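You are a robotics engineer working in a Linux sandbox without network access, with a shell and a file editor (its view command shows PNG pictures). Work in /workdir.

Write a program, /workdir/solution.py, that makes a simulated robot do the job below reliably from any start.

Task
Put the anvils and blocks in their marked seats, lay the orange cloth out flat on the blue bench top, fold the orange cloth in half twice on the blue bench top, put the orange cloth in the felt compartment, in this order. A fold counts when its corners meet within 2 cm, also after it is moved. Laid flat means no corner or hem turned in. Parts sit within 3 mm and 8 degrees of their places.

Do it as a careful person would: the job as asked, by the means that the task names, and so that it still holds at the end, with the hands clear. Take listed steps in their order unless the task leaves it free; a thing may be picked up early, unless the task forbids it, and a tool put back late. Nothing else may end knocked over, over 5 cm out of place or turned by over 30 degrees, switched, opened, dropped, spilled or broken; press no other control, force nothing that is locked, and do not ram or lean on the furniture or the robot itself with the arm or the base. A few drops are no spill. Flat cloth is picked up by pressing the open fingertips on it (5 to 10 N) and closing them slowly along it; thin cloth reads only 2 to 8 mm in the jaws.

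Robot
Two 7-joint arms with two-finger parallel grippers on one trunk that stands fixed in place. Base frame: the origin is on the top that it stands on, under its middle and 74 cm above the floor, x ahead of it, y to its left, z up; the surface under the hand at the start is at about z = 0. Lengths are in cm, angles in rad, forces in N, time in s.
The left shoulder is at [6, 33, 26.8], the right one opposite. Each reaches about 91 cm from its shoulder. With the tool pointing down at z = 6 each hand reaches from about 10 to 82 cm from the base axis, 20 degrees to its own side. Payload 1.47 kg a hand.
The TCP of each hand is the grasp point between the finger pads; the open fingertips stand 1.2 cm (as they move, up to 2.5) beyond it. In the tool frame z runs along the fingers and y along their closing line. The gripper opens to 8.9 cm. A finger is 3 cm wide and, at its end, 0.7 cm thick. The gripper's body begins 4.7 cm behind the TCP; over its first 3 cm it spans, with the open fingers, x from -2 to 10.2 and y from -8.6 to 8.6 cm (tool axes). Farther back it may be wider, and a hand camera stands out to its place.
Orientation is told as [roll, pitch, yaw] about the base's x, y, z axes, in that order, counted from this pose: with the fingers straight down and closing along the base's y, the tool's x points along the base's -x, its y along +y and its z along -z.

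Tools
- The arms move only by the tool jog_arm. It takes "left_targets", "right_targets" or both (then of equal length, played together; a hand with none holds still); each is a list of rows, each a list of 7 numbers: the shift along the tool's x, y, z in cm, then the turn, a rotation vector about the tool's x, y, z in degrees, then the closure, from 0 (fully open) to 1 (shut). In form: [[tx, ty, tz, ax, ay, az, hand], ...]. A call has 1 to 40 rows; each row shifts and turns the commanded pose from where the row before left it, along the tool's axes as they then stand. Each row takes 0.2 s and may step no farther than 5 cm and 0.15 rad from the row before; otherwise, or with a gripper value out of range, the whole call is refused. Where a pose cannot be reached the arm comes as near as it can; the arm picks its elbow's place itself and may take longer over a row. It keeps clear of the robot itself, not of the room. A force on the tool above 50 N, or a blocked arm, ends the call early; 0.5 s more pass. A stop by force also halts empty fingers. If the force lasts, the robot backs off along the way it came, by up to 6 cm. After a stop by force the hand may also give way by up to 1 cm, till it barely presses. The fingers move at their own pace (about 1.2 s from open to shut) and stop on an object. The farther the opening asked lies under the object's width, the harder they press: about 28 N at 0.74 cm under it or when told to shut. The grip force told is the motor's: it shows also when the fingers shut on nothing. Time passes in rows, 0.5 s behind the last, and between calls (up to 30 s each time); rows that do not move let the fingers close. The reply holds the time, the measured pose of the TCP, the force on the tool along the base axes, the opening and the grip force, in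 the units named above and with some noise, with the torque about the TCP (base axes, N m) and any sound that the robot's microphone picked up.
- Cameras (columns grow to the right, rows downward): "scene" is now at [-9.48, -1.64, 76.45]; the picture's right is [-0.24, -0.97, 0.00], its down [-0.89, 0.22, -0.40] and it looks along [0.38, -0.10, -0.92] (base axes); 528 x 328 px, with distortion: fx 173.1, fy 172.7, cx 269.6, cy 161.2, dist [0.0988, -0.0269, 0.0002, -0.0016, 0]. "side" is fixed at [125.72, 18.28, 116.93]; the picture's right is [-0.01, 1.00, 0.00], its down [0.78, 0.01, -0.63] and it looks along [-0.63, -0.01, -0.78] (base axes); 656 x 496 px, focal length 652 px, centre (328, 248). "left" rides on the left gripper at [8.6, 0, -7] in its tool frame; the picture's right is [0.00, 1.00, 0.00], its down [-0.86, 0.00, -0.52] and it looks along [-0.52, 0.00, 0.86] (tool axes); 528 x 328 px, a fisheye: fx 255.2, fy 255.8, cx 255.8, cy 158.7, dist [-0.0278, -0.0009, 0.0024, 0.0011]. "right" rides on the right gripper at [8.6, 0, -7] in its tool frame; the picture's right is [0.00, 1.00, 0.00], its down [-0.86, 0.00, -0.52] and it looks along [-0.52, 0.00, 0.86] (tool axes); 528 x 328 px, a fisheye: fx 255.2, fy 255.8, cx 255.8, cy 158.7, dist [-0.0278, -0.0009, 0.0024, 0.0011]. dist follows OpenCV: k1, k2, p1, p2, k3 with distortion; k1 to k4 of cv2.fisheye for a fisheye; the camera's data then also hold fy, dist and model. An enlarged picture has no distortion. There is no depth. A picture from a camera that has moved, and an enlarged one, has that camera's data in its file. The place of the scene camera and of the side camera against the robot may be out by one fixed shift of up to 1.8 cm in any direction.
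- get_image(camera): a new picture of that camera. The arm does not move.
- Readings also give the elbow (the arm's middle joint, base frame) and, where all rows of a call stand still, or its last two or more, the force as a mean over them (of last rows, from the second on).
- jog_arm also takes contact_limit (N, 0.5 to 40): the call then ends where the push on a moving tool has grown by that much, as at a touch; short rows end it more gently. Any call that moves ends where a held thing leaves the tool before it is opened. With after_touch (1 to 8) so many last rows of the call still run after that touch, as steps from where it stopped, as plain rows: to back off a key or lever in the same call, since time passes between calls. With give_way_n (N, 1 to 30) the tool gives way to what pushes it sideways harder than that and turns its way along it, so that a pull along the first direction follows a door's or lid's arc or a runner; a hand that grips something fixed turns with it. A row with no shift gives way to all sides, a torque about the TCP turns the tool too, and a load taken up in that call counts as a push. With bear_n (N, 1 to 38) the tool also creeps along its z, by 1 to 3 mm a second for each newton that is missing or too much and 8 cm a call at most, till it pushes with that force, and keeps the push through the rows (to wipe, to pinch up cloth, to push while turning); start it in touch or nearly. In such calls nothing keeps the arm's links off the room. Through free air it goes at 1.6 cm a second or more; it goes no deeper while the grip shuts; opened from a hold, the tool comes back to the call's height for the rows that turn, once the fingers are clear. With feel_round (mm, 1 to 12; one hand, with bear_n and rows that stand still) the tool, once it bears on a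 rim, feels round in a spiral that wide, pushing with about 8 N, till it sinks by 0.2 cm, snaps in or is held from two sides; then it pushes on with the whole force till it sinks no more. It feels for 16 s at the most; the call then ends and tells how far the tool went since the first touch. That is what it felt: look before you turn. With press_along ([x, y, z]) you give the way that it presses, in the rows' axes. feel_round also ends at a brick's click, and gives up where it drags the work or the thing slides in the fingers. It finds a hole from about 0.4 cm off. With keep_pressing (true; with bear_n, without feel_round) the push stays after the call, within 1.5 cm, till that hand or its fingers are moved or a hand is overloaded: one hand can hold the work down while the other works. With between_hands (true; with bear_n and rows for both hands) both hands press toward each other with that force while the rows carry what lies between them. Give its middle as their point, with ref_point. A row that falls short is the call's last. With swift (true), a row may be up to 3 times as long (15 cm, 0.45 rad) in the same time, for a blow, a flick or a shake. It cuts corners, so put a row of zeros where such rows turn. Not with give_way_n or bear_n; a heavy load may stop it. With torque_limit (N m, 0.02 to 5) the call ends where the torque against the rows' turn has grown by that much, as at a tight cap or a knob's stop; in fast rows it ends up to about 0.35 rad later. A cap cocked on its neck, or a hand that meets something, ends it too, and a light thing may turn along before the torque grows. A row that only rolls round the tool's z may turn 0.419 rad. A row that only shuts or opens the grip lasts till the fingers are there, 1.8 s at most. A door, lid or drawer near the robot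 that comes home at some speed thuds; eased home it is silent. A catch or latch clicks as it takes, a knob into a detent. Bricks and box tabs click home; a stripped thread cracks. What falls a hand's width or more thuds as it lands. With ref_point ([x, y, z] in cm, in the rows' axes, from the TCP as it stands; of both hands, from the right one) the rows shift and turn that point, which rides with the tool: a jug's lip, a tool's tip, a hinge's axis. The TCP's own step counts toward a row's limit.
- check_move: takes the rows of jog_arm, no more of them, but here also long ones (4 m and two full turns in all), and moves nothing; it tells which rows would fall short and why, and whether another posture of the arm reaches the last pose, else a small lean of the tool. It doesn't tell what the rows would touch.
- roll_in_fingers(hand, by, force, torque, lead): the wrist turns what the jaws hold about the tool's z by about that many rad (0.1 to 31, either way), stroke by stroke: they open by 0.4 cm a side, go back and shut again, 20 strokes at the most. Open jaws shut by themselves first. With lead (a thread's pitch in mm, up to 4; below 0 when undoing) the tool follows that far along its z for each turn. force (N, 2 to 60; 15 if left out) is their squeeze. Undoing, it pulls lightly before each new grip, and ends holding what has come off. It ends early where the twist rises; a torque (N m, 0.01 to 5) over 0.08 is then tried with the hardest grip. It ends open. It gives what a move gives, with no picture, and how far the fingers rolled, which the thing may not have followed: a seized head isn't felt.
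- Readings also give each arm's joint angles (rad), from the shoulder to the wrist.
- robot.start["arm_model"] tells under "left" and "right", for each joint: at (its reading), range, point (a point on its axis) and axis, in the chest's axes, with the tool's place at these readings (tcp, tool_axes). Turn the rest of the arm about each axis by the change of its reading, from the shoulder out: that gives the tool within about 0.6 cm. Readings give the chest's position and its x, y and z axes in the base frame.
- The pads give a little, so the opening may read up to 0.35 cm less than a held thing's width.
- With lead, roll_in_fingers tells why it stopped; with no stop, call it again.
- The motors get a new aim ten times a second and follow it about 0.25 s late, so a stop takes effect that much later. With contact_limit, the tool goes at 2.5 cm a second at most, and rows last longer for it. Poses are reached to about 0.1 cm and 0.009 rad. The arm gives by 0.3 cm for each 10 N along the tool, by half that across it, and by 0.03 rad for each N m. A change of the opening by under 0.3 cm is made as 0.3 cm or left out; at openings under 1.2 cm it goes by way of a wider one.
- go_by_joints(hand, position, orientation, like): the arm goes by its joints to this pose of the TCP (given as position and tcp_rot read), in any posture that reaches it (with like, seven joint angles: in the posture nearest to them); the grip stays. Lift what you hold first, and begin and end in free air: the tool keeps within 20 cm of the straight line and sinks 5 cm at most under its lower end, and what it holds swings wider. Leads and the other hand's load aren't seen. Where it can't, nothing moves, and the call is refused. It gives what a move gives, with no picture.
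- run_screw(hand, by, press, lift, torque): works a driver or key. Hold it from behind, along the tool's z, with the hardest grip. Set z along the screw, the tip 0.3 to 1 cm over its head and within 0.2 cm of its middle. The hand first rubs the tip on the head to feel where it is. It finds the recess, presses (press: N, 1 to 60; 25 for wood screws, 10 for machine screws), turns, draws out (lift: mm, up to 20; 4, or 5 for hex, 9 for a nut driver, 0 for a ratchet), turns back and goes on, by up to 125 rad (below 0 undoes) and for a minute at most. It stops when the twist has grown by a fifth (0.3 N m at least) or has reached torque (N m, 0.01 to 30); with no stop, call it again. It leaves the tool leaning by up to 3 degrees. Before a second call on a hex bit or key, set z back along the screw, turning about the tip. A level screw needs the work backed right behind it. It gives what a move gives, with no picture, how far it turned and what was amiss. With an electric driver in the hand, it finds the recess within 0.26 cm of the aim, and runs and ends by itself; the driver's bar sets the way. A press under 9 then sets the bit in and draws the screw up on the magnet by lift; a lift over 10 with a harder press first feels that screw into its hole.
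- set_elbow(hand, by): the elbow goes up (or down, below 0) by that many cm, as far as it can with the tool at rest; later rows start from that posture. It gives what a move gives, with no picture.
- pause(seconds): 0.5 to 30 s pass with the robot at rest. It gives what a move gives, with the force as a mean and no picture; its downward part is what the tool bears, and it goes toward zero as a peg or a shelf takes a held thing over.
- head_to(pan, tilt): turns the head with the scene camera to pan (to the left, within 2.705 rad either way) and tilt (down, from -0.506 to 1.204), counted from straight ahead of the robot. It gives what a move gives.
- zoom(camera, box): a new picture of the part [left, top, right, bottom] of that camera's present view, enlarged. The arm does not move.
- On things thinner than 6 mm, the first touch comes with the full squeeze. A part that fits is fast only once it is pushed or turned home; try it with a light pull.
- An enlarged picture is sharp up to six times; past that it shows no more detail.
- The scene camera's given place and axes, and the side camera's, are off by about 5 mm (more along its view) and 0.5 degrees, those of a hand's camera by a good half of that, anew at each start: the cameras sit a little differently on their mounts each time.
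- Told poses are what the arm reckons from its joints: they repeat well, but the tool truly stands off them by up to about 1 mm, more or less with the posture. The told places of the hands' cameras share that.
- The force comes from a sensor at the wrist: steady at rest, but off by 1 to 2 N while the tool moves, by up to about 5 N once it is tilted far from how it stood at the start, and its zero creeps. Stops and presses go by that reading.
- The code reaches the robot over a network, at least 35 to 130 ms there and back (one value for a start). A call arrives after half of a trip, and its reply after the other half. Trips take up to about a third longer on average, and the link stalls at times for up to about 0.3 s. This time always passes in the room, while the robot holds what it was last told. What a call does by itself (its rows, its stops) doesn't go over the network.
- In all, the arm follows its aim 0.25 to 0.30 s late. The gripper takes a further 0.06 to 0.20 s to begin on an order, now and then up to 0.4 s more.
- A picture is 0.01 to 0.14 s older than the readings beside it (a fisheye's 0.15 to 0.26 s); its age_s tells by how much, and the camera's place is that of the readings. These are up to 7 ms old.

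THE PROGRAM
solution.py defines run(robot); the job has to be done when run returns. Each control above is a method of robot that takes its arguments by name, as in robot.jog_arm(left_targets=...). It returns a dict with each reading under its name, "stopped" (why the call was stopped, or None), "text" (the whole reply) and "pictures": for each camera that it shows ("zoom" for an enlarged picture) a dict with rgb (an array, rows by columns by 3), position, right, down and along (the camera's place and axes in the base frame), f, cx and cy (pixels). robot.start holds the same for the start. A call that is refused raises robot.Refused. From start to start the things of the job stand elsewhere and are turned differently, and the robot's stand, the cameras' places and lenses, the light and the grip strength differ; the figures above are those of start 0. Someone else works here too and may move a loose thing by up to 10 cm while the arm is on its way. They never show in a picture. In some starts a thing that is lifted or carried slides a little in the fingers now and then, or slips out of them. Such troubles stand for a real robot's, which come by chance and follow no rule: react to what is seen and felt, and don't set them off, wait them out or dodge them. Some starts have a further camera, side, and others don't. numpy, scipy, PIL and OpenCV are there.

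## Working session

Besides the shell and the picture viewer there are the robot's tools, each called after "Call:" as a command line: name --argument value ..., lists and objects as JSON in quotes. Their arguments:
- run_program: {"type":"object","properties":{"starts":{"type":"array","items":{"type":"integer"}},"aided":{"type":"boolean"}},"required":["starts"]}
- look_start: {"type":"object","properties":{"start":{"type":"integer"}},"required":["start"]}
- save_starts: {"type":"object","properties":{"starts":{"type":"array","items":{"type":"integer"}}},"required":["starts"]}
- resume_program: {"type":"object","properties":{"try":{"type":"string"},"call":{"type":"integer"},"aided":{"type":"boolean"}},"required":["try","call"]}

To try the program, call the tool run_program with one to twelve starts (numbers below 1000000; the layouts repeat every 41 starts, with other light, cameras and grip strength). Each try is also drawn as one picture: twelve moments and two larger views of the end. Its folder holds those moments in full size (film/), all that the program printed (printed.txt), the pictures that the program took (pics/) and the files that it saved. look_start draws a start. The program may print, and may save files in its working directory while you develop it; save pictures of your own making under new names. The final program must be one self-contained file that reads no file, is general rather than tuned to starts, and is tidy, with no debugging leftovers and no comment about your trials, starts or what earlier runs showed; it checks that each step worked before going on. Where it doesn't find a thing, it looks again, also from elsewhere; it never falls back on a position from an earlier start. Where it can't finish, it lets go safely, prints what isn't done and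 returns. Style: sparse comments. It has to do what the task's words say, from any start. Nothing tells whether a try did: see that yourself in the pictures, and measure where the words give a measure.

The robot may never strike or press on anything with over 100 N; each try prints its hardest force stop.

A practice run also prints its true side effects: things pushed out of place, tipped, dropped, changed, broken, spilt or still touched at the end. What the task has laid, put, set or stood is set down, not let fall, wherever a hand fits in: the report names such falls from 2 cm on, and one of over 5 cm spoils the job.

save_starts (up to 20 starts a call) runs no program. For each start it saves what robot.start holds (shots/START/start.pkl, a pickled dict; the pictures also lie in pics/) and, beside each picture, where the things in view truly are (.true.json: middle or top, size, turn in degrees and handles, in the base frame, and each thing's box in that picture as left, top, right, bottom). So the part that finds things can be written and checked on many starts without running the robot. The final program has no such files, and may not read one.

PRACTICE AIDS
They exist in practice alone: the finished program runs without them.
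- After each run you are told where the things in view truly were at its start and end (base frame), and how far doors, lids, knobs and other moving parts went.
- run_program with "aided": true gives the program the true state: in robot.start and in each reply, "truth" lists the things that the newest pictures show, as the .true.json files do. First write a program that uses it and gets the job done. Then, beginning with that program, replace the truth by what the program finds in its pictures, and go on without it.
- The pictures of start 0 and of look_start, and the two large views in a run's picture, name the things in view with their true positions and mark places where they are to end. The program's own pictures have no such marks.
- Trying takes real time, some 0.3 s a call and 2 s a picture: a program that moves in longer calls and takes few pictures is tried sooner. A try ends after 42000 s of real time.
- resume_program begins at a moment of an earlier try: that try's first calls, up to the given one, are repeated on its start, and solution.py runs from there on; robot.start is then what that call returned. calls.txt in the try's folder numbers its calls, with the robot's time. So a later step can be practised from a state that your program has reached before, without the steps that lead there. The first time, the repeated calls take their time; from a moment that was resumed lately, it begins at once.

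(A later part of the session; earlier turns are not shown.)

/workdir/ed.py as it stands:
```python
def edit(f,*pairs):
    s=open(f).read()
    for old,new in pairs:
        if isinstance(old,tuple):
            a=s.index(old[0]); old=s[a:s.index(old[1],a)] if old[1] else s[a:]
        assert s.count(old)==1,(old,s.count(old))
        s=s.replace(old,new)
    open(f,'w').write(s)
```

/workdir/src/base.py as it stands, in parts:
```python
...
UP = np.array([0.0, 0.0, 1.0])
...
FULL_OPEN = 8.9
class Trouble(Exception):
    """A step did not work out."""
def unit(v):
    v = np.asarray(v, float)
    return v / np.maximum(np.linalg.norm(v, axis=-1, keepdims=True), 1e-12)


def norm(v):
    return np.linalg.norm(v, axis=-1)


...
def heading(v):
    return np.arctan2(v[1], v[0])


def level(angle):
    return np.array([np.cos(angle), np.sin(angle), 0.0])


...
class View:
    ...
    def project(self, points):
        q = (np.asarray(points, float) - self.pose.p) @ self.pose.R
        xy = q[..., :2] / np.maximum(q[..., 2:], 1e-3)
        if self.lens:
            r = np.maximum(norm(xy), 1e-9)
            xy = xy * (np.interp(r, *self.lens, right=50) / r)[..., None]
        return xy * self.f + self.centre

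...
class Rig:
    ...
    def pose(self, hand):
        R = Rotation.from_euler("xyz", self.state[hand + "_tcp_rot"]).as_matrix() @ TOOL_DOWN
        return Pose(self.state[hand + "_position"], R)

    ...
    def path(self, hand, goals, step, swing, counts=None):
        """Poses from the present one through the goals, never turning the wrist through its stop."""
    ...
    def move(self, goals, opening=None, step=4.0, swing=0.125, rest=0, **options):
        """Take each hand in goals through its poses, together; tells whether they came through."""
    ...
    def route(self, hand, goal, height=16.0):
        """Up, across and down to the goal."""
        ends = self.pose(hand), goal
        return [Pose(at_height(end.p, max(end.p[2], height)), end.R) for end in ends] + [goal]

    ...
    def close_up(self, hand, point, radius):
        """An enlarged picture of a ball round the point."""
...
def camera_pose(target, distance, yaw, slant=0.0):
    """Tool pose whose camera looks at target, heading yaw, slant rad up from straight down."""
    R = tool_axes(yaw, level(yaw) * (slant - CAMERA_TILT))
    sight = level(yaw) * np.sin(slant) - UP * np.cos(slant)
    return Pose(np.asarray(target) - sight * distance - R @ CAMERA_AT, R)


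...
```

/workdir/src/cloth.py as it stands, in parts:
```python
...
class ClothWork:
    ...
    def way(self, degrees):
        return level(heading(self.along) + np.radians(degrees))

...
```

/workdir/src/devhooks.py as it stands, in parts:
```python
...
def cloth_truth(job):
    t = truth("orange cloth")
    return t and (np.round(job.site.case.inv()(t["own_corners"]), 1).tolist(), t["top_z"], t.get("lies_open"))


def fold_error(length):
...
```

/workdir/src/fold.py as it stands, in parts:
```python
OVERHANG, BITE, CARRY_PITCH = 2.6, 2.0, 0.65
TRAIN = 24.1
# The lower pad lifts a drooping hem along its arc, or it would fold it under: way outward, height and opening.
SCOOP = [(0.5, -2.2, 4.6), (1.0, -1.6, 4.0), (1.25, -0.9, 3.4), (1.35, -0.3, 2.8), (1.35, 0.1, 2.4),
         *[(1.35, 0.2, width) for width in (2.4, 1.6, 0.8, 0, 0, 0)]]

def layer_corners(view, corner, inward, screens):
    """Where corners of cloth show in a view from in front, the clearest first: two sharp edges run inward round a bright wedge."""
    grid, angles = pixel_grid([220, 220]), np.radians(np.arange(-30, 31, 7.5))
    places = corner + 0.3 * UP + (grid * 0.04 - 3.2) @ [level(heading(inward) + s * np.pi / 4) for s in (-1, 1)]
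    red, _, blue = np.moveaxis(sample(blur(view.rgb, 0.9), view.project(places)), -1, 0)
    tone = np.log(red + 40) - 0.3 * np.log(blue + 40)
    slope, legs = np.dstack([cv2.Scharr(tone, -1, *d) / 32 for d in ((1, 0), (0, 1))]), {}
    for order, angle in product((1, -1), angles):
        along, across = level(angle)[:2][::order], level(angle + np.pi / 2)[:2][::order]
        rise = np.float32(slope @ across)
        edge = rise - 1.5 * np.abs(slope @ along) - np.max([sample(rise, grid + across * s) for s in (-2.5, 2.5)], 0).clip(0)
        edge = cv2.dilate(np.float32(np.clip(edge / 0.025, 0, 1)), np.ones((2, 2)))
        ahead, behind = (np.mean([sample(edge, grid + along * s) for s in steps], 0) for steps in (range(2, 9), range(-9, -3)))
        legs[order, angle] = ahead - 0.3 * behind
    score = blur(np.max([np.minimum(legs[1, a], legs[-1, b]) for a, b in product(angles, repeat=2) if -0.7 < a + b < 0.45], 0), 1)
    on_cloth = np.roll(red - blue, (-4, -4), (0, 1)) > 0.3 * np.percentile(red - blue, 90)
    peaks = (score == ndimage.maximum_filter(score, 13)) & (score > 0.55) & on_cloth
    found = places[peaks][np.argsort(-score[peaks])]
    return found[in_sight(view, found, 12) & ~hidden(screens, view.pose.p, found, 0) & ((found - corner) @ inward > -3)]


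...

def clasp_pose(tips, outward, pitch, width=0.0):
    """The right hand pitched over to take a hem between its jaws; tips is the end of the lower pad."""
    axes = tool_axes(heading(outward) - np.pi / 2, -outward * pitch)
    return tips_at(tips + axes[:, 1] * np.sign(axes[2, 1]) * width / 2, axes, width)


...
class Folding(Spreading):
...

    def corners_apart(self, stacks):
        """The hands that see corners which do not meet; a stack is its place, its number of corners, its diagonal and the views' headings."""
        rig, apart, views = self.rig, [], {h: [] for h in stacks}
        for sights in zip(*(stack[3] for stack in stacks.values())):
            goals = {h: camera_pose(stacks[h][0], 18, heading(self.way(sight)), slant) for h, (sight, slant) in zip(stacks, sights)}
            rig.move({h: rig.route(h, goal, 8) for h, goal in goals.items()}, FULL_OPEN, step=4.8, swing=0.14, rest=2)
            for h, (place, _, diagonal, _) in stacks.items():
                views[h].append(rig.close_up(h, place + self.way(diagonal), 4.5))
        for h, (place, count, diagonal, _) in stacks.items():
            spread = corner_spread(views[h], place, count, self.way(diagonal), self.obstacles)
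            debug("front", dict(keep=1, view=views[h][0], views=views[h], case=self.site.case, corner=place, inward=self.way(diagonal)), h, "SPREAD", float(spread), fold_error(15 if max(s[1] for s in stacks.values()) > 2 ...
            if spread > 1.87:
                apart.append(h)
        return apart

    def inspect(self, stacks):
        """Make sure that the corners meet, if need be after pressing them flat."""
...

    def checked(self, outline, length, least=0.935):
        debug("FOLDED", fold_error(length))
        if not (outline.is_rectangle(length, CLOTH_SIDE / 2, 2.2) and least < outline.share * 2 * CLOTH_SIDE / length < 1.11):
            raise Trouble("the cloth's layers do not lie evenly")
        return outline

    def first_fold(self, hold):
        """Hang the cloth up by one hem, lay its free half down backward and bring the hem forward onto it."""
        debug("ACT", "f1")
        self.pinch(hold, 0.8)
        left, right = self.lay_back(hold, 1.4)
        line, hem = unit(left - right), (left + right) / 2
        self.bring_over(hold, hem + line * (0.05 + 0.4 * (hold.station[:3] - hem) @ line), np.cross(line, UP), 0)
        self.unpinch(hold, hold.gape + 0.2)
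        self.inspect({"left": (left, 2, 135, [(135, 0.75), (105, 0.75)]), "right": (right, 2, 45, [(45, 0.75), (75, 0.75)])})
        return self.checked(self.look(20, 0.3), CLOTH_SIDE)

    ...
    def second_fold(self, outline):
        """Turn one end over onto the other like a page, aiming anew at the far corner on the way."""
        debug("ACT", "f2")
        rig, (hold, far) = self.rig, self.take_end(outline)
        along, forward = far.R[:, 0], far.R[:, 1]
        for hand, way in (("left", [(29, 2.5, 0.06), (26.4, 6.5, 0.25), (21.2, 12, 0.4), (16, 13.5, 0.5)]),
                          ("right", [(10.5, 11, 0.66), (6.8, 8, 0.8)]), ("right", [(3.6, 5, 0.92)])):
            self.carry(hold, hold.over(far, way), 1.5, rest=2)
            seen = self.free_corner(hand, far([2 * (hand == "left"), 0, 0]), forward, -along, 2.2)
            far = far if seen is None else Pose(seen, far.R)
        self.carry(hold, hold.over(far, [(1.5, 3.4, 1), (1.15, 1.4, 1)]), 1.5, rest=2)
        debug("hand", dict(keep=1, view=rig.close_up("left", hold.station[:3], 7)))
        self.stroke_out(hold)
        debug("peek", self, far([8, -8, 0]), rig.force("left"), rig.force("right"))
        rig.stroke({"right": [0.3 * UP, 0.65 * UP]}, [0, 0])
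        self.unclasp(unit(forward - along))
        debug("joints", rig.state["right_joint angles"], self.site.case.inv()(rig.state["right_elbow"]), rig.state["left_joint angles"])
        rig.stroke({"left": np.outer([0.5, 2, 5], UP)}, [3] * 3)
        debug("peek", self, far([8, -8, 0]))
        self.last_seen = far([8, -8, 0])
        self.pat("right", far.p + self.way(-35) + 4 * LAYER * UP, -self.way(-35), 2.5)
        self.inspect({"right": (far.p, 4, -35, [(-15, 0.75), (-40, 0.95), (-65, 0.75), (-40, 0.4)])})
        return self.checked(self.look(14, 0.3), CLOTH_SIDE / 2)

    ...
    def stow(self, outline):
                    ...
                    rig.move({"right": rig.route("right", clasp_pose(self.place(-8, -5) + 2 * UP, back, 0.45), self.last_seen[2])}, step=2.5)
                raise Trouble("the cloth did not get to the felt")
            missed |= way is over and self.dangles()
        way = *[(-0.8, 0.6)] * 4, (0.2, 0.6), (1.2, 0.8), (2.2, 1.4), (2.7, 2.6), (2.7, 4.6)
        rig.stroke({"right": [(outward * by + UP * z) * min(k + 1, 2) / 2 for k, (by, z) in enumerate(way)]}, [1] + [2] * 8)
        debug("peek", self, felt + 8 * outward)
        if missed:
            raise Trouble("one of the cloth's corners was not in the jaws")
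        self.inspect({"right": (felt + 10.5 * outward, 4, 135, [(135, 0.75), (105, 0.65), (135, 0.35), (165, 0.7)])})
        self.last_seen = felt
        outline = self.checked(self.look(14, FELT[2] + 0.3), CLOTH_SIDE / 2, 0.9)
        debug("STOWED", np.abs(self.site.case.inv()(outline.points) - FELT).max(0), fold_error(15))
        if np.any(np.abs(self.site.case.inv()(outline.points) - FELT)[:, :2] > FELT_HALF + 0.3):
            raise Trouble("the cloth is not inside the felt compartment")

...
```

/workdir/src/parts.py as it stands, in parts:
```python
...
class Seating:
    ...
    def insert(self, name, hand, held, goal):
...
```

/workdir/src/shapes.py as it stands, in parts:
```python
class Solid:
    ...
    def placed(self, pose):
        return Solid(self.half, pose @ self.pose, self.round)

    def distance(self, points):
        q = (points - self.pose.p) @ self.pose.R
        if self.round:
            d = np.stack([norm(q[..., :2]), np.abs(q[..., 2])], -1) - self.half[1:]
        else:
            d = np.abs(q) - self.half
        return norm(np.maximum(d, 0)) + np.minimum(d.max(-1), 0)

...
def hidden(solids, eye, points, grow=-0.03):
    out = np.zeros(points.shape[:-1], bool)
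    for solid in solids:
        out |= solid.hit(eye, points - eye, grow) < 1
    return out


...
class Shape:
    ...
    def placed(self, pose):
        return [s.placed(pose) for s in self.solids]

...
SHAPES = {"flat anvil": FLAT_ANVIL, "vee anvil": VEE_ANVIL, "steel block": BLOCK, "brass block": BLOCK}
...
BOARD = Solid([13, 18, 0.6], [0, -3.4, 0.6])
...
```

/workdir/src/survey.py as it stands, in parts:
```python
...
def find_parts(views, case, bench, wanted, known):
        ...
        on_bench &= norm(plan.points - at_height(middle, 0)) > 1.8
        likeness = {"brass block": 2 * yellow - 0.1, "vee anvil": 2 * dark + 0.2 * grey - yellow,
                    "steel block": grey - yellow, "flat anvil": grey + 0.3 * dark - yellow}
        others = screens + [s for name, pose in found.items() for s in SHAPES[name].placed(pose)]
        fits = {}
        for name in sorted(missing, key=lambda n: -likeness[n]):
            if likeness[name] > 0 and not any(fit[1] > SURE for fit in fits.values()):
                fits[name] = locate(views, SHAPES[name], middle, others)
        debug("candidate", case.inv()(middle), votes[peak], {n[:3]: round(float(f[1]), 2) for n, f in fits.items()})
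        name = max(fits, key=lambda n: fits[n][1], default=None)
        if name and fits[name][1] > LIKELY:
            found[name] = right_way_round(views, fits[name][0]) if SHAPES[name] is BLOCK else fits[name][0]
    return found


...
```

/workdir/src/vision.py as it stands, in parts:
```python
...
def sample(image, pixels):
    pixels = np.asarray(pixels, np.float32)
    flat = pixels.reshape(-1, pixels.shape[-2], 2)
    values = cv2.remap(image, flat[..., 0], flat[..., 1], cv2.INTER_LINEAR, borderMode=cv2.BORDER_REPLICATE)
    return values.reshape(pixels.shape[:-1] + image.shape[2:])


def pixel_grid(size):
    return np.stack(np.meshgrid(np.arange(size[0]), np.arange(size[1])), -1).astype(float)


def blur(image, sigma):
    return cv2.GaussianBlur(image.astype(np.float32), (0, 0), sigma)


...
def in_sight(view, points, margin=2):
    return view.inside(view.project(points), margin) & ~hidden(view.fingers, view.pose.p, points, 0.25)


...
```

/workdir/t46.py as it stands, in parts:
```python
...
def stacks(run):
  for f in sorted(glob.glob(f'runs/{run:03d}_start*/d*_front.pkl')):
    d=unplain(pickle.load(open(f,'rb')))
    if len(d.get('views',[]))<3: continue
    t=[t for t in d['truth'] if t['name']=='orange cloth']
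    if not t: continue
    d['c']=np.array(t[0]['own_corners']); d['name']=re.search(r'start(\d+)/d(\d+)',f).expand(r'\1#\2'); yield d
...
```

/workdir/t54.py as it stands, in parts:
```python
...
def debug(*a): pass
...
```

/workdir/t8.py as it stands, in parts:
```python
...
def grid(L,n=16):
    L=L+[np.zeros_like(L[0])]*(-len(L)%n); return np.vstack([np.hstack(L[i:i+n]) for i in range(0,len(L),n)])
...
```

```bash
cd /workdir; cat src/spread.py; cat src/vision.py
```

```text
class Spreading(ClothWork):
    """Opens the cloth out by hanging it up and drawing it out on the bench, again and again."""

    def __init__(self, site):
        super().__init__(site)
        self.trail, self.held, self.steps_done = None, [], 0
        self.deadline = self.rig.state["time"] + PATIENCE

    def trust(self, outline, mark):
        """How likely a mark is at one of the cloth's own corners; the one that hung lowest always is."""
        odds = outline.neatness(mark) - 0.5
        if self.trail is not None:
            odds += 2.5 * np.exp(((outline.at(mark) - outline.points) @ self.trail).min() / 4)
        former = [0.75 * trust for place, trust in self.held if mark == min(outline.marks, key=lambda m: norm(outline.at(m) - place))]
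        return max([1 / (1 + np.exp(-odds))] + former)

    def was_held(self, outline, marks):
        return len(self.held) == 2 and all(norm(outline.at(marks) - place).min() < 7 for place, _ in self.held)

    def single_holds(self, outline, marks):
        """Pinches for the left hand: at those of the marks that look most like corners, else anywhere on the cloth."""
        spots = []
        for trust, mark in sorted(((self.trust(outline, m), m) for m in marks), reverse=True):
            inward = unit(outline.edges(mark).sum(0))
            spots.append((trust, outline.at(mark) + inward * 5.8, -inward))
        inner = [p for p in Plan(outline.middle, 15, 2.5).points.reshape(-1, 3) if outline.depth(p) > 2]
        for point in sorted(inner, key=outline.depth, reverse=True):
            spots += [(0, at_height(point, z), way) for z in (0, FELT[2]) for way in (self.along, self.across)]
        for (trust, mouth, outward), camera in product(spots, (1, -1)):
            if outline.depth(mouth) > 1:
                hold = Hold(self.rig, {"left": (mouth, outward)}, [camera], GAPE)
                hold.trusts = {"left": trust}
                debug("note", hold, "D", trust, self.site.case.inv()(mouth))
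                yield hold.lay(self.place(15, 16), self.way(48), 36, 43)

    def corner_pinch(self, outline, mark, leaving, chord, sense, depth):
        """The pinch next to a mark on the edge that leaves it."""
        along = level(heading(chord) + np.clip(wrap(heading(leaving) - heading(chord)), -0.6, 0.6))
        inward, depth = np.cross(UP, along) * sense, depth + 1.2 * min(self.misses(outline.at(mark), 9), 3)
        for shift in np.arange(FINGER_IN - 0.2, 7, 0.5):
            mouth = outline.at(mark) + along * shift + inward * depth
            if outline.depth(mouth) > 0.4:
                break
        return mouth, -inward

    def edge_holds(self, outline, first, last, gape):
        """The ways to take the outline's stretch between two marks by its ends."""
        chord = outline.at(last) - outline.at(first)
        pinches = [self.corner_pinch(outline, first, outline.edges(first)[0], chord, 1, gape + ON_HEM),
                   self.corner_pinch(outline, last, outline.edges(last)[1], -chord, -1, gape + ON_HEM)]
        for order, cameras in product((1, -1), ((1, 1), (-1, 1), (1, -1))):
            hold = Hold(self.rig, dict(zip(HANDS, pinches[::order])), cameras, gape)
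            hold.trusts = {h: self.trust(outline, mark) for h, mark in zip(HANDS, (first, last)[::order])}
            yield hold

    def over_brink(self, hold, outward, drop, end):
        """Plan to hang the cloth beside the bench and to draw it up over the edge, which wipes its lower hem straight."""
        hold.descent = [hold.at(self.place(0, self.brink + by), z, outward) for by, z in ((-5, drop), (-5, drop - 8), (4, 0.7 * drop - 5))] + end
        return hold.hang(hold.at(self.place(0, self.brink - 2), drop + 4, outward))

    def on_bench(self, hold):
        forward, overhang = -hold.side * self.across, max(hold.span + 2 * FINGER_IN - CLOTH_SIDE, 0)
        drop = np.hypot(CLOTH_SIDE - hold.depth, CLOTH_SIDE - hold.span)
        return hold.lay(self.place(overhang / 2, 1) + 14 * forward, forward, drop, 35)

    def rough_holds(self, outline, gape):
        """Two-handed holds on a cloth that is still doubled, those first that are most likely on one hem."""
        trust, edges = {m: self.trust(outline, m) for m in outline.marks}, []
        for a, b in product(outline.marks, repeat=2):
            length, way = outline.length(a, b), len(outline.stretch(a, b)) * outline.STEP
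            if 17 < length < CLOTH_SIDE + 2 and way < min(1.5 * length, CLOTH_SIDE + 9) and max(trust[a], trust[b]) > 0.4:
                whole = np.exp(-((CLOTH_SIDE - length) / 7) ** 2 - outline.waviness(a, b) / 3)
                if not self.was_held(outline, (a, b)):
                    edges.append((trust[a] + trust[b] + max(trust[a], trust[b]) + 1.2 * whole, a, b))
        for merit, a, b in sorted(edges, reverse=True):
            if merit > max(edges)[0] - 0.9:
                for hold in self.edge_holds(outline, a, b, gape):
                    hold.neat = min(outline.neatness(a), outline.neatness(b)) > 0.3 and outline.length(a, b) > CLOTH_SIDE - 2.5
                    edge = hold.neat and hold.side < 0
                    debug("note", hold, "R" + "-+"[int(hold.side < 0)] + "e" * int(edge), merit, hold.trusts, self.site.case.inv()(outline.at([a, b]))[:, :2].ravel(), hold.span, max(edges)[0])
                    yield self.ironed(hold) if edge else self.on_bench(hold)

    def ironed(self, hold):
        outward = -hold.side * self.across
        return self.over_brink(hold, outward, CLOTH_SIDE - hold.depth, [hold.at(self.place(0, v), z, outward) for v, z in ((5, 4), (12, 2.5))])

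    def hem_holds(self, outline, tries):
        """Holds on a hem of a cloth that lies nearly open. Taking the hem next to the case turns it a quarter round each time."""
        options = []
        for side in outline.sides:
            neatness = min(outline.neatness(side[0]), outline.neatness(side[1]), 1)
            merit = neatness - 0.6 * max(abs(outline.length(*side) - CLOTH_SIDE) - 1.4, 0) - 0.8 * outline.facing(*side) @ self.along
            for hold in self.edge_holds(outline, *side, GAPE):
                hold.neat = True
                options.append((max(merit, -1) + 0.01 * merit - (0.3 * hold.side + 0.9 * self.was_held(outline, side)) * tries, hold))
        for merit, hold in sorted(options, key=lambda option: -option[0]):
            if hold.side < 0:
                debug("note", hold, "He", merit, np.degrees(hold.station[3] - heading(self.along)), hold.span)
                yield self.ironed(hold)
            debug("note", hold, "H" + "-+"[int(hold.side < 0)], merit, np.degrees(hold.station[3] - heading(self.along)), hold.span)
            yield self.on_bench(hold)

    def tighten(self, hold):
        """Draw the hands apart until the cloth is taut between them or a whole hem long."""
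        rig, full = self.rig, CLOTH_SIDE - 2 * FINGER_IN
        if len(hold.pinching) == 2 and hold.span < full - 0.6:
            hold.span = full
            taut = not self.follow(hold, [hold.station], contact_limit=3.5)
            tips = [rig.pose(h)([0, 0, tip_reach(0)]) for h in HANDS]
            hold.span = norm(tips[0] - tips[1]) - 0.5 * taut
            debug("tightened", taut, hold.span, {h: (rig.force(h), rig.width(h)) for h in HANDS})

    def lay_out(self, hold):
        debug("ACT", *hold.note)
        self.pinch(hold)
        self.trail, self.held = None, []
        single = max(self.rig.width(h) for h in hold.hands) < 2.5 * LAYER
        self.carry(hold, hold.rise[:-1])
        self.tighten(hold)
        self.carry(hold, hold.rise[-1:] + hold.descent)
        if hold.neat or single and len(hold.hands) == 2:
            self.land(hold)
            self.unpinch(hold, hold.gape + 1)
        else:
            self.follow(hold, glide([hold.station, hold.at(hold.station[:3] - 0.6 * level(hold.station[3]), 1.3)]))
            self.let_go()
        self.trail = unit(at_height(hold.rise[-1] - hold.station, 0))
        self.held = [(hold.mouth(h, hold.station) - 3 * self.trail, trust) for h, trust in hold.trusts.items()]
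        self.last_seen = hold.station[:3] + (12 if len(hold.hands) == 1 else 9) * self.trail

    def spread(self, usable):
        """Lay the cloth out until it is flat and usable gives a hold on it.

        Layers that keep clinging together are parted by narrower pinches, then by one far from the edges.
        """
        doubled, opened, stuck, smoothed = 0, 0, 0, False
        while self.rig.state["time"] < self.deadline:
            outline, bluntest = self.look(wary=True), np.pi if smoothed else 2.1
            hold = outline.is_flat(bluntest) and usable(outline)
            if hold:
                return hold
            faults = outline.faulty_corners(bluntest)
            smoothed = outline.share > 0.92 and 0 < len(faults) < 3 and max(cut for *_, cut in faults) < 3.5 and not smoothed
            if not smoothed:
                stuck = stuck % 6 + 1 if outline.share < 0.52 else 0
                if outline.share > 0.76:
                    opened += 1
                    hold = opened <= 6 and self.first_feasible(self.hem_holds(outline, opened))
                elif (outline.share > 0.3 or self.held) and stuck < 6:
                    doubled += 1
                    hold = doubled <= 5 and self.first_feasible(self.rough_holds(outline, 4.0 if stuck < 4 else 3.2))
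                if not hold:
                    doubled, opened, hold = 0, 0, self.first_feasible(self.single_holds(outline, outline.marks if stuck < 6 else []))
                if not hold:
                    raise Trouble("the cloth is out of reach")
            try:
                if hold:
                    self.lay_out(hold)
                else:
                    for corner, outward, cut in faults:
                        self.pat("left", corner - 1.2 * outward, outward, np.clip(2 * cut + 0.5, 3, 6))
            except (Trouble, self.rig.robot.Refused) as trouble:
                self.recover(trouble)
        raise Trouble("the cloth would not lie as it should")

    def recover(self, trouble):
        print(f"{trouble}; trying again")
        debug("TROUBLE", str(trouble))
        self.let_go()


SURE, LIKELY = 0.62, 0.45


def sample(image, pixels):
    pixels = np.asarray(pixels, np.float32)
    flat = pixels.reshape(-1, pixels.shape[-2], 2)
    values = cv2.remap(image, flat[..., 0], flat[..., 1], cv2.INTER_LINEAR, borderMode=cv2.BORDER_REPLICATE)
    return values.reshape(pixels.shape[:-1] + image.shape[2:])


def pixel_grid(size):
    return np.stack(np.meshgrid(np.arange(size[0]), np.arange(size[1])), -1).astype(float)


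def blur(image, sigma):
    return cv2.GaussianBlur(image.astype(np.float32), (0, 0), sigma)


def colours(rgb):
    """Hue in degrees, saturation and brightness."""
    return np.moveaxis(cv2.cvtColor(blur(rgb, 0.8) / 255, cv2.COLOR_RGB2HSV), -1, 0)


def blobs(mask):
    contours = cv2.findContours(mask.astype(np.uint8), cv2.RETR_EXTERNAL, cv2.CHAIN_APPROX_NONE)[0]
    return [c[:, 0].astype(float) for c in sorted(contours, key=cv2.contourArea, reverse=True) if len(c) > 7]


def area(points):
    return cv2.contourArea(np.float32(points[:, :2]))


def box_round(points):
    """Middle, long and short side, and direction of the long side of the least rectangle round level points."""
    middle, sides, angle = cv2.minAreaRect(np.float32(points[:, :2]))
    return at_height(middle, 0), max(sides), min(sides), level(np.radians(angle + (90 if sides[1] > sides[0] else 0)))


def in_sight(view, points, margin=2):
    return view.inside(view.project(points), margin) & ~hidden(view.fingers, view.pose.p, points, 0.25)


def match_edges(view, points, tangents, reach):
    """Search across each model edge for the picture's edge: found or not, where, and the edge's normal."""
    pixels = view.project(points)
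    along = unit(view.project(points + 0.01 * tangents) - pixels)
    normals = along[:, ::-1] * [1, -1]
    scale = view.f[0] / norm(points.mean(0) - view.pose.p)
    if view.tone is None:
        view.tone = np.sqrt(blur(view.rgb, 0.7) + 8)
    span = max(2.0, reach * scale)
    steps = np.arange(-np.ceil(span) - 1.5, np.ceil(span) + 2, 0.5)
    probes = pixels[:, None] + steps[:, None] * normals[:, None]
    profile = sum(sample(view.tone, probes + along[:, None] * s * scale) for s in (-0.1, -0.05, 0, 0.05, 0.1)) / 5
    slope, steps = norm(profile[:, 2:] - profile[:, :-2]), steps[2:-2]
    left, mid, right = slope[:, :-2], slope[:, 1:-1], slope[:, 2:]
    merit = (mid >= left) * (mid > right) * (mid > 0.13) * np.sqrt(mid) * np.exp(-(steps / span) ** 2)
    best = np.arange(len(points)), merit.argmax(1)
    offset = steps[best[1]] + 0.25 * (right - left)[best] / np.maximum((2 * mid - left - right)[best], 1e-6)
    return merit[best] > 0, pixels + offset[:, None] * normals, normals / scale


def edge_pairs(view, shape, pose, reach, screens=()):
    """Model points with the pixels and normals (cm per pixel) that they match, and how many should show."""
    points, tangents = shape.outline(pose.inv()(view.pose.p))
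    world = pose(points)
    shown = in_sight(view, world, 4) & ~hidden(screens, view.pose.p, world, -0.1)
    if shown.sum() < 4:
        return np.zeros((0, 3)), np.zeros((0, 2)), np.zeros((0, 2)), 0
    found, pixels, normals = match_edges(view, world[shown], tangents[shown] @ pose.R.T, reach)
    return points[shown][found], pixels[found], normals[found], shown.sum()


def fit_pose(views, shape, pose, screens=(), reaches=(0.3, 0.3, 0.2, 0.2, 0.12, 0.12, 0.1), freedom=np.eye(6), slack=None):
    """Align a shape's edges with the views by the shifts and turns in freedom; also gives the share that agrees.

    Each view may be off sideways by about its slack in cm."""
    slack = [0.07 * (len(views) > 1)] * len(views) if slack is None else slack
    agreement, total = 0.0, np.zeros(len(freedom))
    for reach in reaches:
        slopes, misses, expected = [], [], 0
        for i, view in enumerate(views):
            points, pixels, normals, count = edge_pairs(view, shape, pose, reach, screens)
            world = pose(points)
            seen = view.project(world)
            pull = np.stack([((view.project(world + 0.01 * e) - seen) * normals).sum(1) * 100 for e in np.eye(3)], 1)
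            sideways = np.kron(np.eye(len(views))[i], unit(normals)) * slack[i]
            slopes.append(np.hstack([np.hstack([pull, np.cross(world - pose.p, pull)]) @ freedom.T, sideways]))
            misses.append(((pixels - seen) * normals).sum(1))
            expected += count
        if sum(map(len, misses)) < 10:
            return pose, 0.0
        slopes, misses = np.vstack(slopes), np.concatenate(misses)
        change = np.zeros(slopes.shape[1])
        drawback = 0.04 * np.pad(total, (0, 2 * len(views)))
        for _ in range(6):
            weighted = slopes.T / (1 + ((misses - slopes @ change) / (0.5 * reach)) ** 2) ** 2
            change = np.linalg.solve(weighted @ slopes + 0.04 * np.eye(len(change)), weighted @ misses - drawback)
        agreement = np.exp(-((misses - slopes @ change) / 0.08) ** 2).sum() / (expected + 5)
        total += change[:len(freedom)]
        change = change[:len(freedom)] @ freedom
        pose = Pose(pose.p + change[:3], turn(change[3:]) @ pose.R)
    return pose, agreement


def find_felt(view):
    hue, saturation, _ = colours(view.rgb)
    for blob in blobs((hue > 85) & (hue < 178) & (saturation > 0.2))[:8]:
        outline = view.on_level(blob, 3.0)
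        middle, long, short, _ = box_round(outline)
        if norm(middle) < 75 and long < 27 and short > 9 and area(outline) > 130:
            return middle
    return None


def find_labels(view):
    """Middles of the white seat labels in view."""
    pale = blur(view.rgb.min(-1), 0.7)
    found = []
    for threshold in range(230, 90, -15):
        for blob in blobs(pale > threshold):
            if 20 < len(blob) < 700:
                middle, long, short, _ = box_round(view.on_level(blob, CASE_TOP))
                if abs(long - 3.6) < 0.35 and abs(short - 0.9) < 0.25 and all(norm(middle - f) > 1 for f in found):
                    found.append(middle)
    return np.reshape(found, (-1, 3)) + UP * CASE_TOP


def rough_case(view):
    """The case's pose from its felt and its row of labels."""
    felt, labels = find_felt(view), find_labels(view)
    if felt is None:
        return None
    best, best_miss = None, 2.6
    for a in labels:
        for b in labels:
            for i, j in ((0, 3), (0, 2), (1, 3)):
                if abs(norm(b - a) - norm(LABELS[j] - LABELS[i])) < 0.6:
                    R = turn(UP * heading(b - a))
                    case = Pose((a + b - R @ (LABELS[i] + LABELS[j])) / 2, R)
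                    miss = np.minimum(norm(case(LABELS)[:, None] - labels).min(1), 1.2).sum()
                    miss += 0.3 * norm(at_height(case(FELT), 0) - felt)
                    if miss < best_miss:
                        best, best_miss = case, miss
    return best


def white_balance(views, case):
    """The gains that make the labels' paper white."""
    paper = case(np.vstack([label + [x, y, 0] for label in LABELS for x in np.arange(-1.6, 1.7, 0.2) for y in (-0.33, 0.33)]))
    tones = np.vstack([sample(blur(view.rgb, 1), view.project(paper))[in_sight(view, paper)] + 3 for view in views])
    white = np.median(tones / tones[:, 1:2], 0) * [0.985, 1, 1.015] if len(tones) > 50 else np.ones(3)
    return np.minimum(white.max() / white, 1.35)


def calibrate(views, case, case_doubt=3.0):
    """Solve for how the camera truly sits on its hand, and for the case, from views from several sides."""
    def unpack(x):
        return Pose(x[:3], turn(x[3:6])), case @ Pose([x[6], x[7], 0], turn(UP * x[8]))

    def misses(x):
        mount, pose = unpack(x)
        out = []
        for view, (points, pixels, normals, *_) in zip(views, pairs):
            view.pose = view.told @ mount
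            out.append(((view.project(pose(points)) - pixels) * normals).sum(1))
        return np.concatenate(out)

    def solve(x, tolerance):
        weight = np.sqrt(60 / (len(misses(x)) + 1)) / 0.05 / (1 + (misses(x) / tolerance) ** 2)
        doubt = np.array([0.25] * 3 + [0.005] * 3 + [case_doubt, case_doubt, case_doubt / 20])
        return least_squares(lambda y: np.concatenate([y / doubt, misses(y) * weight]), x, x_scale=doubt).x

    pairs, x = [], np.zeros(9)
    for view in views:
        labels = find_labels(view)
        seen, known = np.nonzero(norm(labels[:, None] - case(LABELS)) < 1.8)
        pairs.append((np.repeat(LABELS[known], 2, 0), np.repeat(view.project(labels[seen]), 2, 0),
                      np.tile(np.eye(2) * norm(case.p - view.pose.p) / view.f[0], (len(seen), 1))))
    for tolerance in (3.0, 0.3):
        x = solve(x, tolerance)
    for reach in (0.25, 0.15, 0.1):
        misses(x)
        pairs = [edge_pairs(view, CASE, unpack(x)[1], reach) for view in views]
        x = solve(x, reach * 0.7)
    agreement = np.exp(-(misses(x) / 0.08) ** 2).sum() / (sum(p[3] for p in pairs) + 5)
    return *unpack(x), agreement
```

```bash
cd /workdir; cat > /tmp/e1.py <<'EOF'
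import sys; sys.path.insert(0,'/workdir')
from ed import edit
edit('src/fold.py',
(('def layer_corners(','def clasp_pose('),'''class Layers:
    """Stacked corners seen from in front, redrawn from above with the hems along the picture's axes."""

    CELL = 0.04

    def __init__(self, view, place, inward):
        self.view, self.place, self.inward, self.grid = view, place, inward, pixel_grid([220, 220])
        self.places = self.at(self.grid)
        red, _, blue = np.moveaxis(sample(blur(view.rgb, 0.9), view.project(self.places)), -1, 0)
        tone = np.log(red + 40) - 0.3 * np.log(blue + 40)
        self.slope = np.dstack([cv2.Scharr(tone, -1, *d) / 32 for d in ((1, 0), (0, 1))])
        self.cloth = red - blue > 0.3 * np.percentile(red - blue, 90)

    def at(self, cells):
        return self.place + 0.3 * UP + (cells * self.CELL - 3.2) @ [level(heading(self.inward) + s * np.pi / 4) for s in (-1, 1)]

    def across_sight(self, cells):
        """The layers' heights are unknown, so only what shows across the line of sight is measured."""
        return unit(self.at(cells) - self.view.pose.p) * norm(self.place - self.view.pose.p)

    def hem(self, along, across, *stretches):
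        """How clearly a sharp edge, bright on its inner side, runs along each stretch of steps from every cell."""
        rise = np.float32(self.slope @ across)
        beside = np.max([sample(rise, self.grid + across * s) for s in (-2.5, 2.5)], 0).clip(0)
        edge = np.clip((rise - 1.5 * np.abs(self.slope @ along) - beside) / 0.025, 0, 1)
        edge = cv2.dilate(np.float32(edge), np.ones((2, 2)))
        return [np.mean([sample(edge, self.grid + along * s) for s in steps], 0) for steps in stretches]

    def corners(self, screens):
        """The cells where two hems meet, the clearest first; one far from that has to be clearer to count."""
        angles, legs = np.radians(np.arange(-30, 31, 7.5)), {}
        for order, angle in product((1, -1), angles):
            ahead, behind = self.hem(level(angle)[:2][::order], level(angle + np.pi / 2)[:2][::order], range(2, 9), range(-9, -3))
            legs[order, angle] = ahead - 0.3 * behind
        wedges = [np.minimum(legs[1, a], legs[-1, b]) for a, b in product(angles, repeat=2) if -0.7 < a + b < 0.45]
        score = blur(np.max(wedges, 0), 1)
        peaks = (score == ndimage.maximum_filter(score, 13)) & (score > 0.55) & np.roll(self.cloth, (-4, -4), (0, 1))
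        peaks &= in_sight(self.view, self.places, 12) & ~hidden(screens, self.view.pose.p, self.places, 0)
        peaks &= (self.places - self.place) @ self.inward > -3
        order = np.argsort(-score[peaks])
        cells, seen = self.grid[peaks][order], self.across_sight(self.grid[peaks][order])
        return cells[score[peaks][order] > 0.55 + 0.08 * (norm(seen - seen[:1]) - 2).clip(0)]

    def turned_in(self, cell):
        """Where a hem crosses the diagonal behind a corner, as that of an upper layer does whose own corner is tucked under."""
        ways = [level(angle)[:2] for angle in np.radians(np.arange(-15, 106, 7.5))]
        hems = np.max([self.hem(way[::-1] * [1, -1], way, range(-10, 11, 2))[0] for way in ways], 0)
        cells = cell + np.arange(15, 105)[:, None] * level(np.pi / 4)[:2]
        clear = sample(hems * in_sight(self.view, self.places, 12), cells) * (cells.max(1) < 208)
        return cells[[clear.argmax()]] if clear.max() > 0.5 else cells[:0]

    def spread(self, count, screens):
        """How far apart the corners lie, or None if none shows."""
        cells = self.corners(screens)[:count]
        if not len(cells):
            return None
        if len(cells) < count:
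            cells = np.vstack([cells, self.turned_in(cells[cells.sum(1).argmax()]) + 5.3 * (count == 2)])
        seen = self.across_sight(cells)
        return norm(seen[:, None] - seen).max()


'''),
(('    def corners_apart(','    def checked('),'''    def inspect(self, stacks, count):
        """Make sure that the corners meet; each hand's stack is given by its place, its diagonal and the sides to view it from."""
        rig, views = self.rig, {h: [] for h in stacks}
        for sights in zip(*(stack[2] for stack in stacks.values())):
            goals = {h: camera_pose(stacks[h][0], 18, heading(self.way(sight)), slant) for h, (sight, slant) in zip(stacks, sights)}
            rig.move({h: rig.route(h, goal, 8) for h, goal in goals.items()}, FULL_OPEN, step=4.8, swing=0.14, rest=2)
            for h, (place, diagonal, _) in stacks.items():
                views[h].append(rig.close_up(h, place + self.way(diagonal), 4.5))
        for h, (place, diagonal, _) in stacks.items():
            spreads = [Layers(view, place, self.way(diagonal)).spread(count, self.obstacles) for view in views[h]]
            debug("front", dict(keep=1, view=views[h][0], views=views[h], case=self.site.case, corner=place, inward=self.way(diagonal)), h, "SPREAD", [s and round(float(s), 2) for s in spreads], fold_error(15 if count > 2 else 31), cloth_truth(self))
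            if max((spread for spread in spreads if spread is not None), default=np.inf) > WIDEST_SPREAD[count]:
                raise Trouble("the cloth's corners do not meet")

'''),
('''self.inspect({"left": (left, 2, 135, [(135, 0.75), (105, 0.75)]), "right": (right, 2, 45, [(45, 0.75), (75, 0.75)])})''',
 '''self.inspect({"left": (left, 135, [(135, 0.75), (105, 0.75)]), "right": (right, 45, [(45, 0.75), (75, 0.75)])}, 2)'''),
('''self.inspect({"right": (far.p, 4, -35, [(-15, 0.75), (-40, 0.95), (-65, 0.75), (-40, 0.4)])})''',
 '''self.inspect({"right": (far.p, -35, [(-15, 0.75), (-40, 0.95), (-65, 0.75), (-40, 0.4)])}, 4)'''),
('''self.inspect({"right": (felt + 10.5 * outward, 4, 135, [(135, 0.75), (105, 0.65), (135, 0.35), (165, 0.7)])})''',
 '''self.inspect({"right": (felt + 10.5 * outward, 135, [(135, 0.75), (105, 0.65), (135, 0.35), (165, 0.7)])}, 4)'''),
('TRAIN = 24.1\n','TRAIN = 24.1\nWIDEST_SPREAD = {2: 1.3, 4: 1.87}\n'),
)
edit('src/survey.py',
('''        debug("candidate",''','''        fits = {n: fit for n, fit in fits.items() if BOARD.placed(case).distance(fit[0](SHAPES[n].points)).min() > -0.5}
        debug("candidate",'''))
EOF
python /tmp/e1.py; grep -n "BOARD\|CASE\b\|CASE =" src/shapes.py; cat src/shapes.py | sed -n 1,168p
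```

```text
132:BOARD = Solid([13, 18, 0.6], [0, -3.4, 0.6])
134:CASE = Shape([BOARD, *STANDS, Solid([11, 3.2, 1.5], [0, -10.4, 2.7]), Solid([11, 0.4, 1.5], [0, 13.2, 2.7]),
139:SEAT_ROW = Shape(CASE.solids, [*[frame_edge(label, 1.81, 0.47) for label in LABELS],


class Solid:
    """A box, or a cylinder along its z, given by its half sizes."""

    def __init__(self, half, pose, round_=False):
        self.half, self.round = np.array(half, float), round_
        self.pose = pose if isinstance(pose, Pose) else Pose(pose)

    def placed(self, pose):
        return Solid(self.half, pose @ self.pose, self.round)

    def distance(self, points):
        q = (points - self.pose.p) @ self.pose.R
        if self.round:
            d = np.stack([norm(q[..., :2]), np.abs(q[..., 2])], -1) - self.half[1:]
        else:
            d = np.abs(q) - self.half
        return norm(np.maximum(d, 0)) + np.minimum(d.max(-1), 0)

    def hit(self, origin, rays, grow=0.0):
        """The multiple of each ray at which it enters, or infinity."""
        o, d, half = (origin - self.pose.p) @ self.pose.R, rays @ self.pose.R + 1e-12, self.half + grow
        near, far = (-np.sign(d) * half - o) / d, (np.sign(d) * half - o) / d
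        near, far = near.max(-1), far.min(-1)
        if self.round:
            a, b = (d[..., :2] ** 2).sum(-1), d[..., :2] @ o[:2]
            square = b * b - a * (o[:2] @ o[:2] - half[0] ** 2)
            root = np.sqrt(np.maximum(square, 0))
            near, far = np.maximum(near, (-b - root) / a), np.minimum(far, (-b + root) / a)
        return np.where((near < far) & (far > 0), near, np.inf)


def hidden(solids, eye, points, grow=-0.03):
    out = np.zeros(points.shape[:-1], bool)
    for solid in solids:
        out |= solid.hit(eye, points - eye, grow) < 1
    return out


def line_edge(a, b, face1=UP, face2=UP, spacing=0.25):
    """Edge samples, each with its point, tangent and the normals of the faces that meet there."""
    a, b = np.array(a, float), np.array(b, float)
    n = max(1, round(norm(b - a) / spacing))
    return np.array([[a + (b - a) * (i + 0.5) / n, unit(b - a), unit(face1), unit(face2)] for i in range(n)])


def ring_edge(middle, radius, cap, side=True):
    n = round(2 * np.pi * radius / 0.25)
    spokes = [level(a) for a in np.arange(n) * 2 * np.pi / n]
    return np.array([[middle + r * radius, np.cross(UP, r), UP * cap, r if side else UP * cap] for r in spokes])


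def frame_edge(middle, half_x, half_y, spacing=0.25):
    corners = np.array(middle) + np.array([[-1, -1, 0], [1, -1, 0], [1, 1, 0], [-1, 1, 0]]) * [half_x, half_y, 0]
    return np.vstack([line_edge(corners[i - 1], corners[i], spacing=spacing) for i in range(4)])


def prism_edge(profile, half_x):
    """Edges of an anticlockwise (y, z) profile drawn out along x."""
    points = np.array([[0, y, z] for y, z in profile], float)
    x = np.array([1.0, 0, 0])
    faces = np.cross(np.roll(points, -1, 0) - points, x)
    edges = []
    for i, p in enumerate(points):
        edges.append(line_edge(p - x * half_x, p + x * half_x, faces[i - 1], faces[i]))
        edges += [line_edge(points[i - 1] + s * half_x, p + s * half_x, faces[i - 1], s) for s in (x, -x)]
    return np.vstack(edges)


def cylinder(radius, low, high):
    return Solid([radius, radius, (high - low) / 2], UP * (high + low) / 2, True)


def tilts(spacing, limit=180):
    """Rotations that tip z over by up to limit degrees, evenly spread."""
    out = []
    for tilt in np.radians(np.arange(0, limit + 1, spacing)):
        n = max(1, round(360 * np.sin(tilt) / spacing))
        out += [turn(level(a) * tilt) for a in np.arange(n) * 2 * np.pi / n]
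    return out


def spins(count, span=np.pi):
    return [turn(UP * a) for a in np.arange(count) * span / count]


class Shape:
    def __init__(self, solids, edges=()):
        self.solids = solids
        rims = [ring_edge(s.pose.p + UP * cap * (s.half[2] - 0.04), s.half[0] - 0.04, cap)
                for s in solids if s.round for cap in (1, -1)]
        self.edges = np.vstack([*edges, *rims])
        self.points = self.edges[:, 0]
        self.foot = min(s.pose.p[2] - s.half[2] for s in solids)

    def placed(self, pose):
        return [s.placed(pose) for s in self.solids]

    def outline(self, eye):
        """Points and tangents of the edges that show from eye, all in the shape's own frame."""
        facing = np.einsum("nij,nj->ni", self.edges[:, 2:], unit(eye - self.points)).max(1) > 0.02
        points, tangents = [self.points[facing]], [self.edges[facing, 1]]
        for s in self.solids:
            if s.round and norm(eye[:2]) > 0.25 * norm(eye):
                along = np.outer(np.arange(0.2 - s.half[2], s.half[2] - 0.1, 0.22), UP)
                for sign in (1, -1):
                    flank = level(heading(eye) + sign * np.arccos(min(1, s.half[0] / norm(eye[:2]))))
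                    points.append(s.pose.p + flank * s.half[0] + along)
                    tangents.append(np.tile(UP, (len(along), 1)))
        points, tangents = np.vstack(points), np.vstack(tangents)
        shown = ~hidden(self.solids, eye, points, -0.07)
        return points[shown], tangents[shown]


FLAT_ANVIL = Shape([cylinder(2.0, 0.25, 1.75), cylinder(0.9, -1.75, 0.29)])
VEE_BODY = Shape([cylinder(1.7, -0.1, 1.1), cylinder(0.9, -2.1, -0.06)])
VEE_ANVIL = Shape(VEE_BODY.solids + [Solid([1.15, 0.22, 0.55], [0, y, 1.55]) for y in (0.93, -0.93)],
                  [prism_edge([(0, 1.1), (1.15, 1.1), (1.15, 2.1), (0.9, 2.1)], 1.15),
                   prism_edge([(0, 1.1), (-0.9, 2.1), (-1.15, 2.1), (-1.15, 1.1)], 1.15)])
BLOCK = Shape([Solid([1.6, 2.2, 0.9], [0, 0, 0])],
              [prism_edge([(-2.17, -0.87), (2.17, -0.87), (2.17, 0.88), (-2.17, 0.88)], 1.57)])
SHAPES = {"flat anvil": FLAT_ANVIL, "vee anvil": VEE_ANVIL, "steel block": BLOCK, "brass block": BLOCK}

# The case's frame: origin on the bench under its middle, x along the labels as they read, y toward the felt.
CASE_TOP = 4.2
FELT = np.array([0.0, 2.8, 1.8])
FELT_HALF = np.array([10.2, 10.0])
SEATS = {"flat anvil": [-8.0, -10.4, 3.95], "vee anvil": [-2.6, -10.4, 4.3],
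         "steel block": [2.8, -10.15, 4.4], "brass block": [8.0, -10.15, 4.4]}
LABELS = np.array([[seat[0], -13.06, CASE_TOP] for seat in SEATS.values()])
BOARD = Solid([13, 18, 0.6], [0, -3.4, 0.6])
STANDS = [Solid([1.6, 1.6, 1.1], [x, -18.15, 2.3]) for x in (-3.5, 9.5)]
CASE = Shape([BOARD, *STANDS, Solid([11, 3.2, 1.5], [0, -10.4, 2.7]), Solid([11, 0.4, 1.5], [0, 13.2, 2.7]),
              Solid([*FELT_HALF, 0.3], FELT - UP * 0.3), *[Solid([0.4, 10.4, 1.5], [x, 3.2, 2.7]) for x in (-10.6, 10.6)],
              *[Solid([1.35, 1.35, 0.25], [x, y, 1.45]) for x in (-10.4, 10.4) for y in (-13, 13)]],
             [*[frame_edge(label, 1.81, 0.47) for label in LABELS], frame_edge(UP * CASE_TOP, 10.96, 13.56, 1.0),
              frame_edge([0, 2.85, CASE_TOP], 10.32, 10.08, 0.7), frame_edge([0, -3.4, 1.2], 12.96, 17.97, 1.5)])
SEAT_ROW = Shape(CASE.solids, [*[frame_edge(label, 1.81, 0.47) for label in LABELS],
                               frame_edge([0, -10.4, CASE_TOP], 10.96, 3.16, 0.6),
                               *[frame_edge(at_height(seat, CASE_TOP), 1.78, 2.39) if SHAPES[name] is BLOCK else
                                 ring_edge(at_height(seat, CASE_TOP), 1.075, 1, False) for name, seat in SEATS.items()]])

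ROBOT_FEET = [Solid([radius, radius, 13], [x, y, 13], True) for x, y, radius in ((0, 0, 7.5), (6, 33, 7), (6, -33, 7))]


def gripper_solids(width):
    """The fingers, their links and the hand's body, in the tool frame."""
    tip, solids = tip_reach(width), []
    for side in (1, -1):
        solids += [Solid([1.55, 0.36, 1.0], [0, side * (width / 2 + 0.36), tip - 1.0]),
                   Solid([1.55, 0.6, 2.3], [0, side * (width / 2 + 0.6), tip - 3.9]),
                   Solid([1.7, 1.7, 2.0], [0, side * (width / 2 + 2.2), tip - 6.3])]
    return solids + [Solid([3.8, 5.5, 5.0], [0, 0, -12.5]), Solid([4.5, 4.5, 8.0], [0, 0, -22], True)]


def gripper_points(width):
    """Points on the skin of the hand and of its camera, in the tool frame."""
    grid = np.stack(np.meshgrid(*[np.linspace(-1, 1, 5)] * 3), -1).reshape(-1, 3)
    grid = grid[np.abs(grid).max(1) == 1]
    camera = [Solid([2.0, 2.5, 2.4], [8.4, 0, -7.8]), Solid([3.0, 2.5, 1.5], [6.0, 0, -11.0])]
    return np.vstack([s.pose(grid * s.half) for s in gripper_solids(width) + camera])


def gap(solids, points):
    """The least distance of the points from the solids and from the bench top."""
    low = points[points[:, 2] < max(9, points[:, 2].min() + 0.1)]
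    return min([low[:, 2].min()] + [s.distance(low).min() for s in solids])
```

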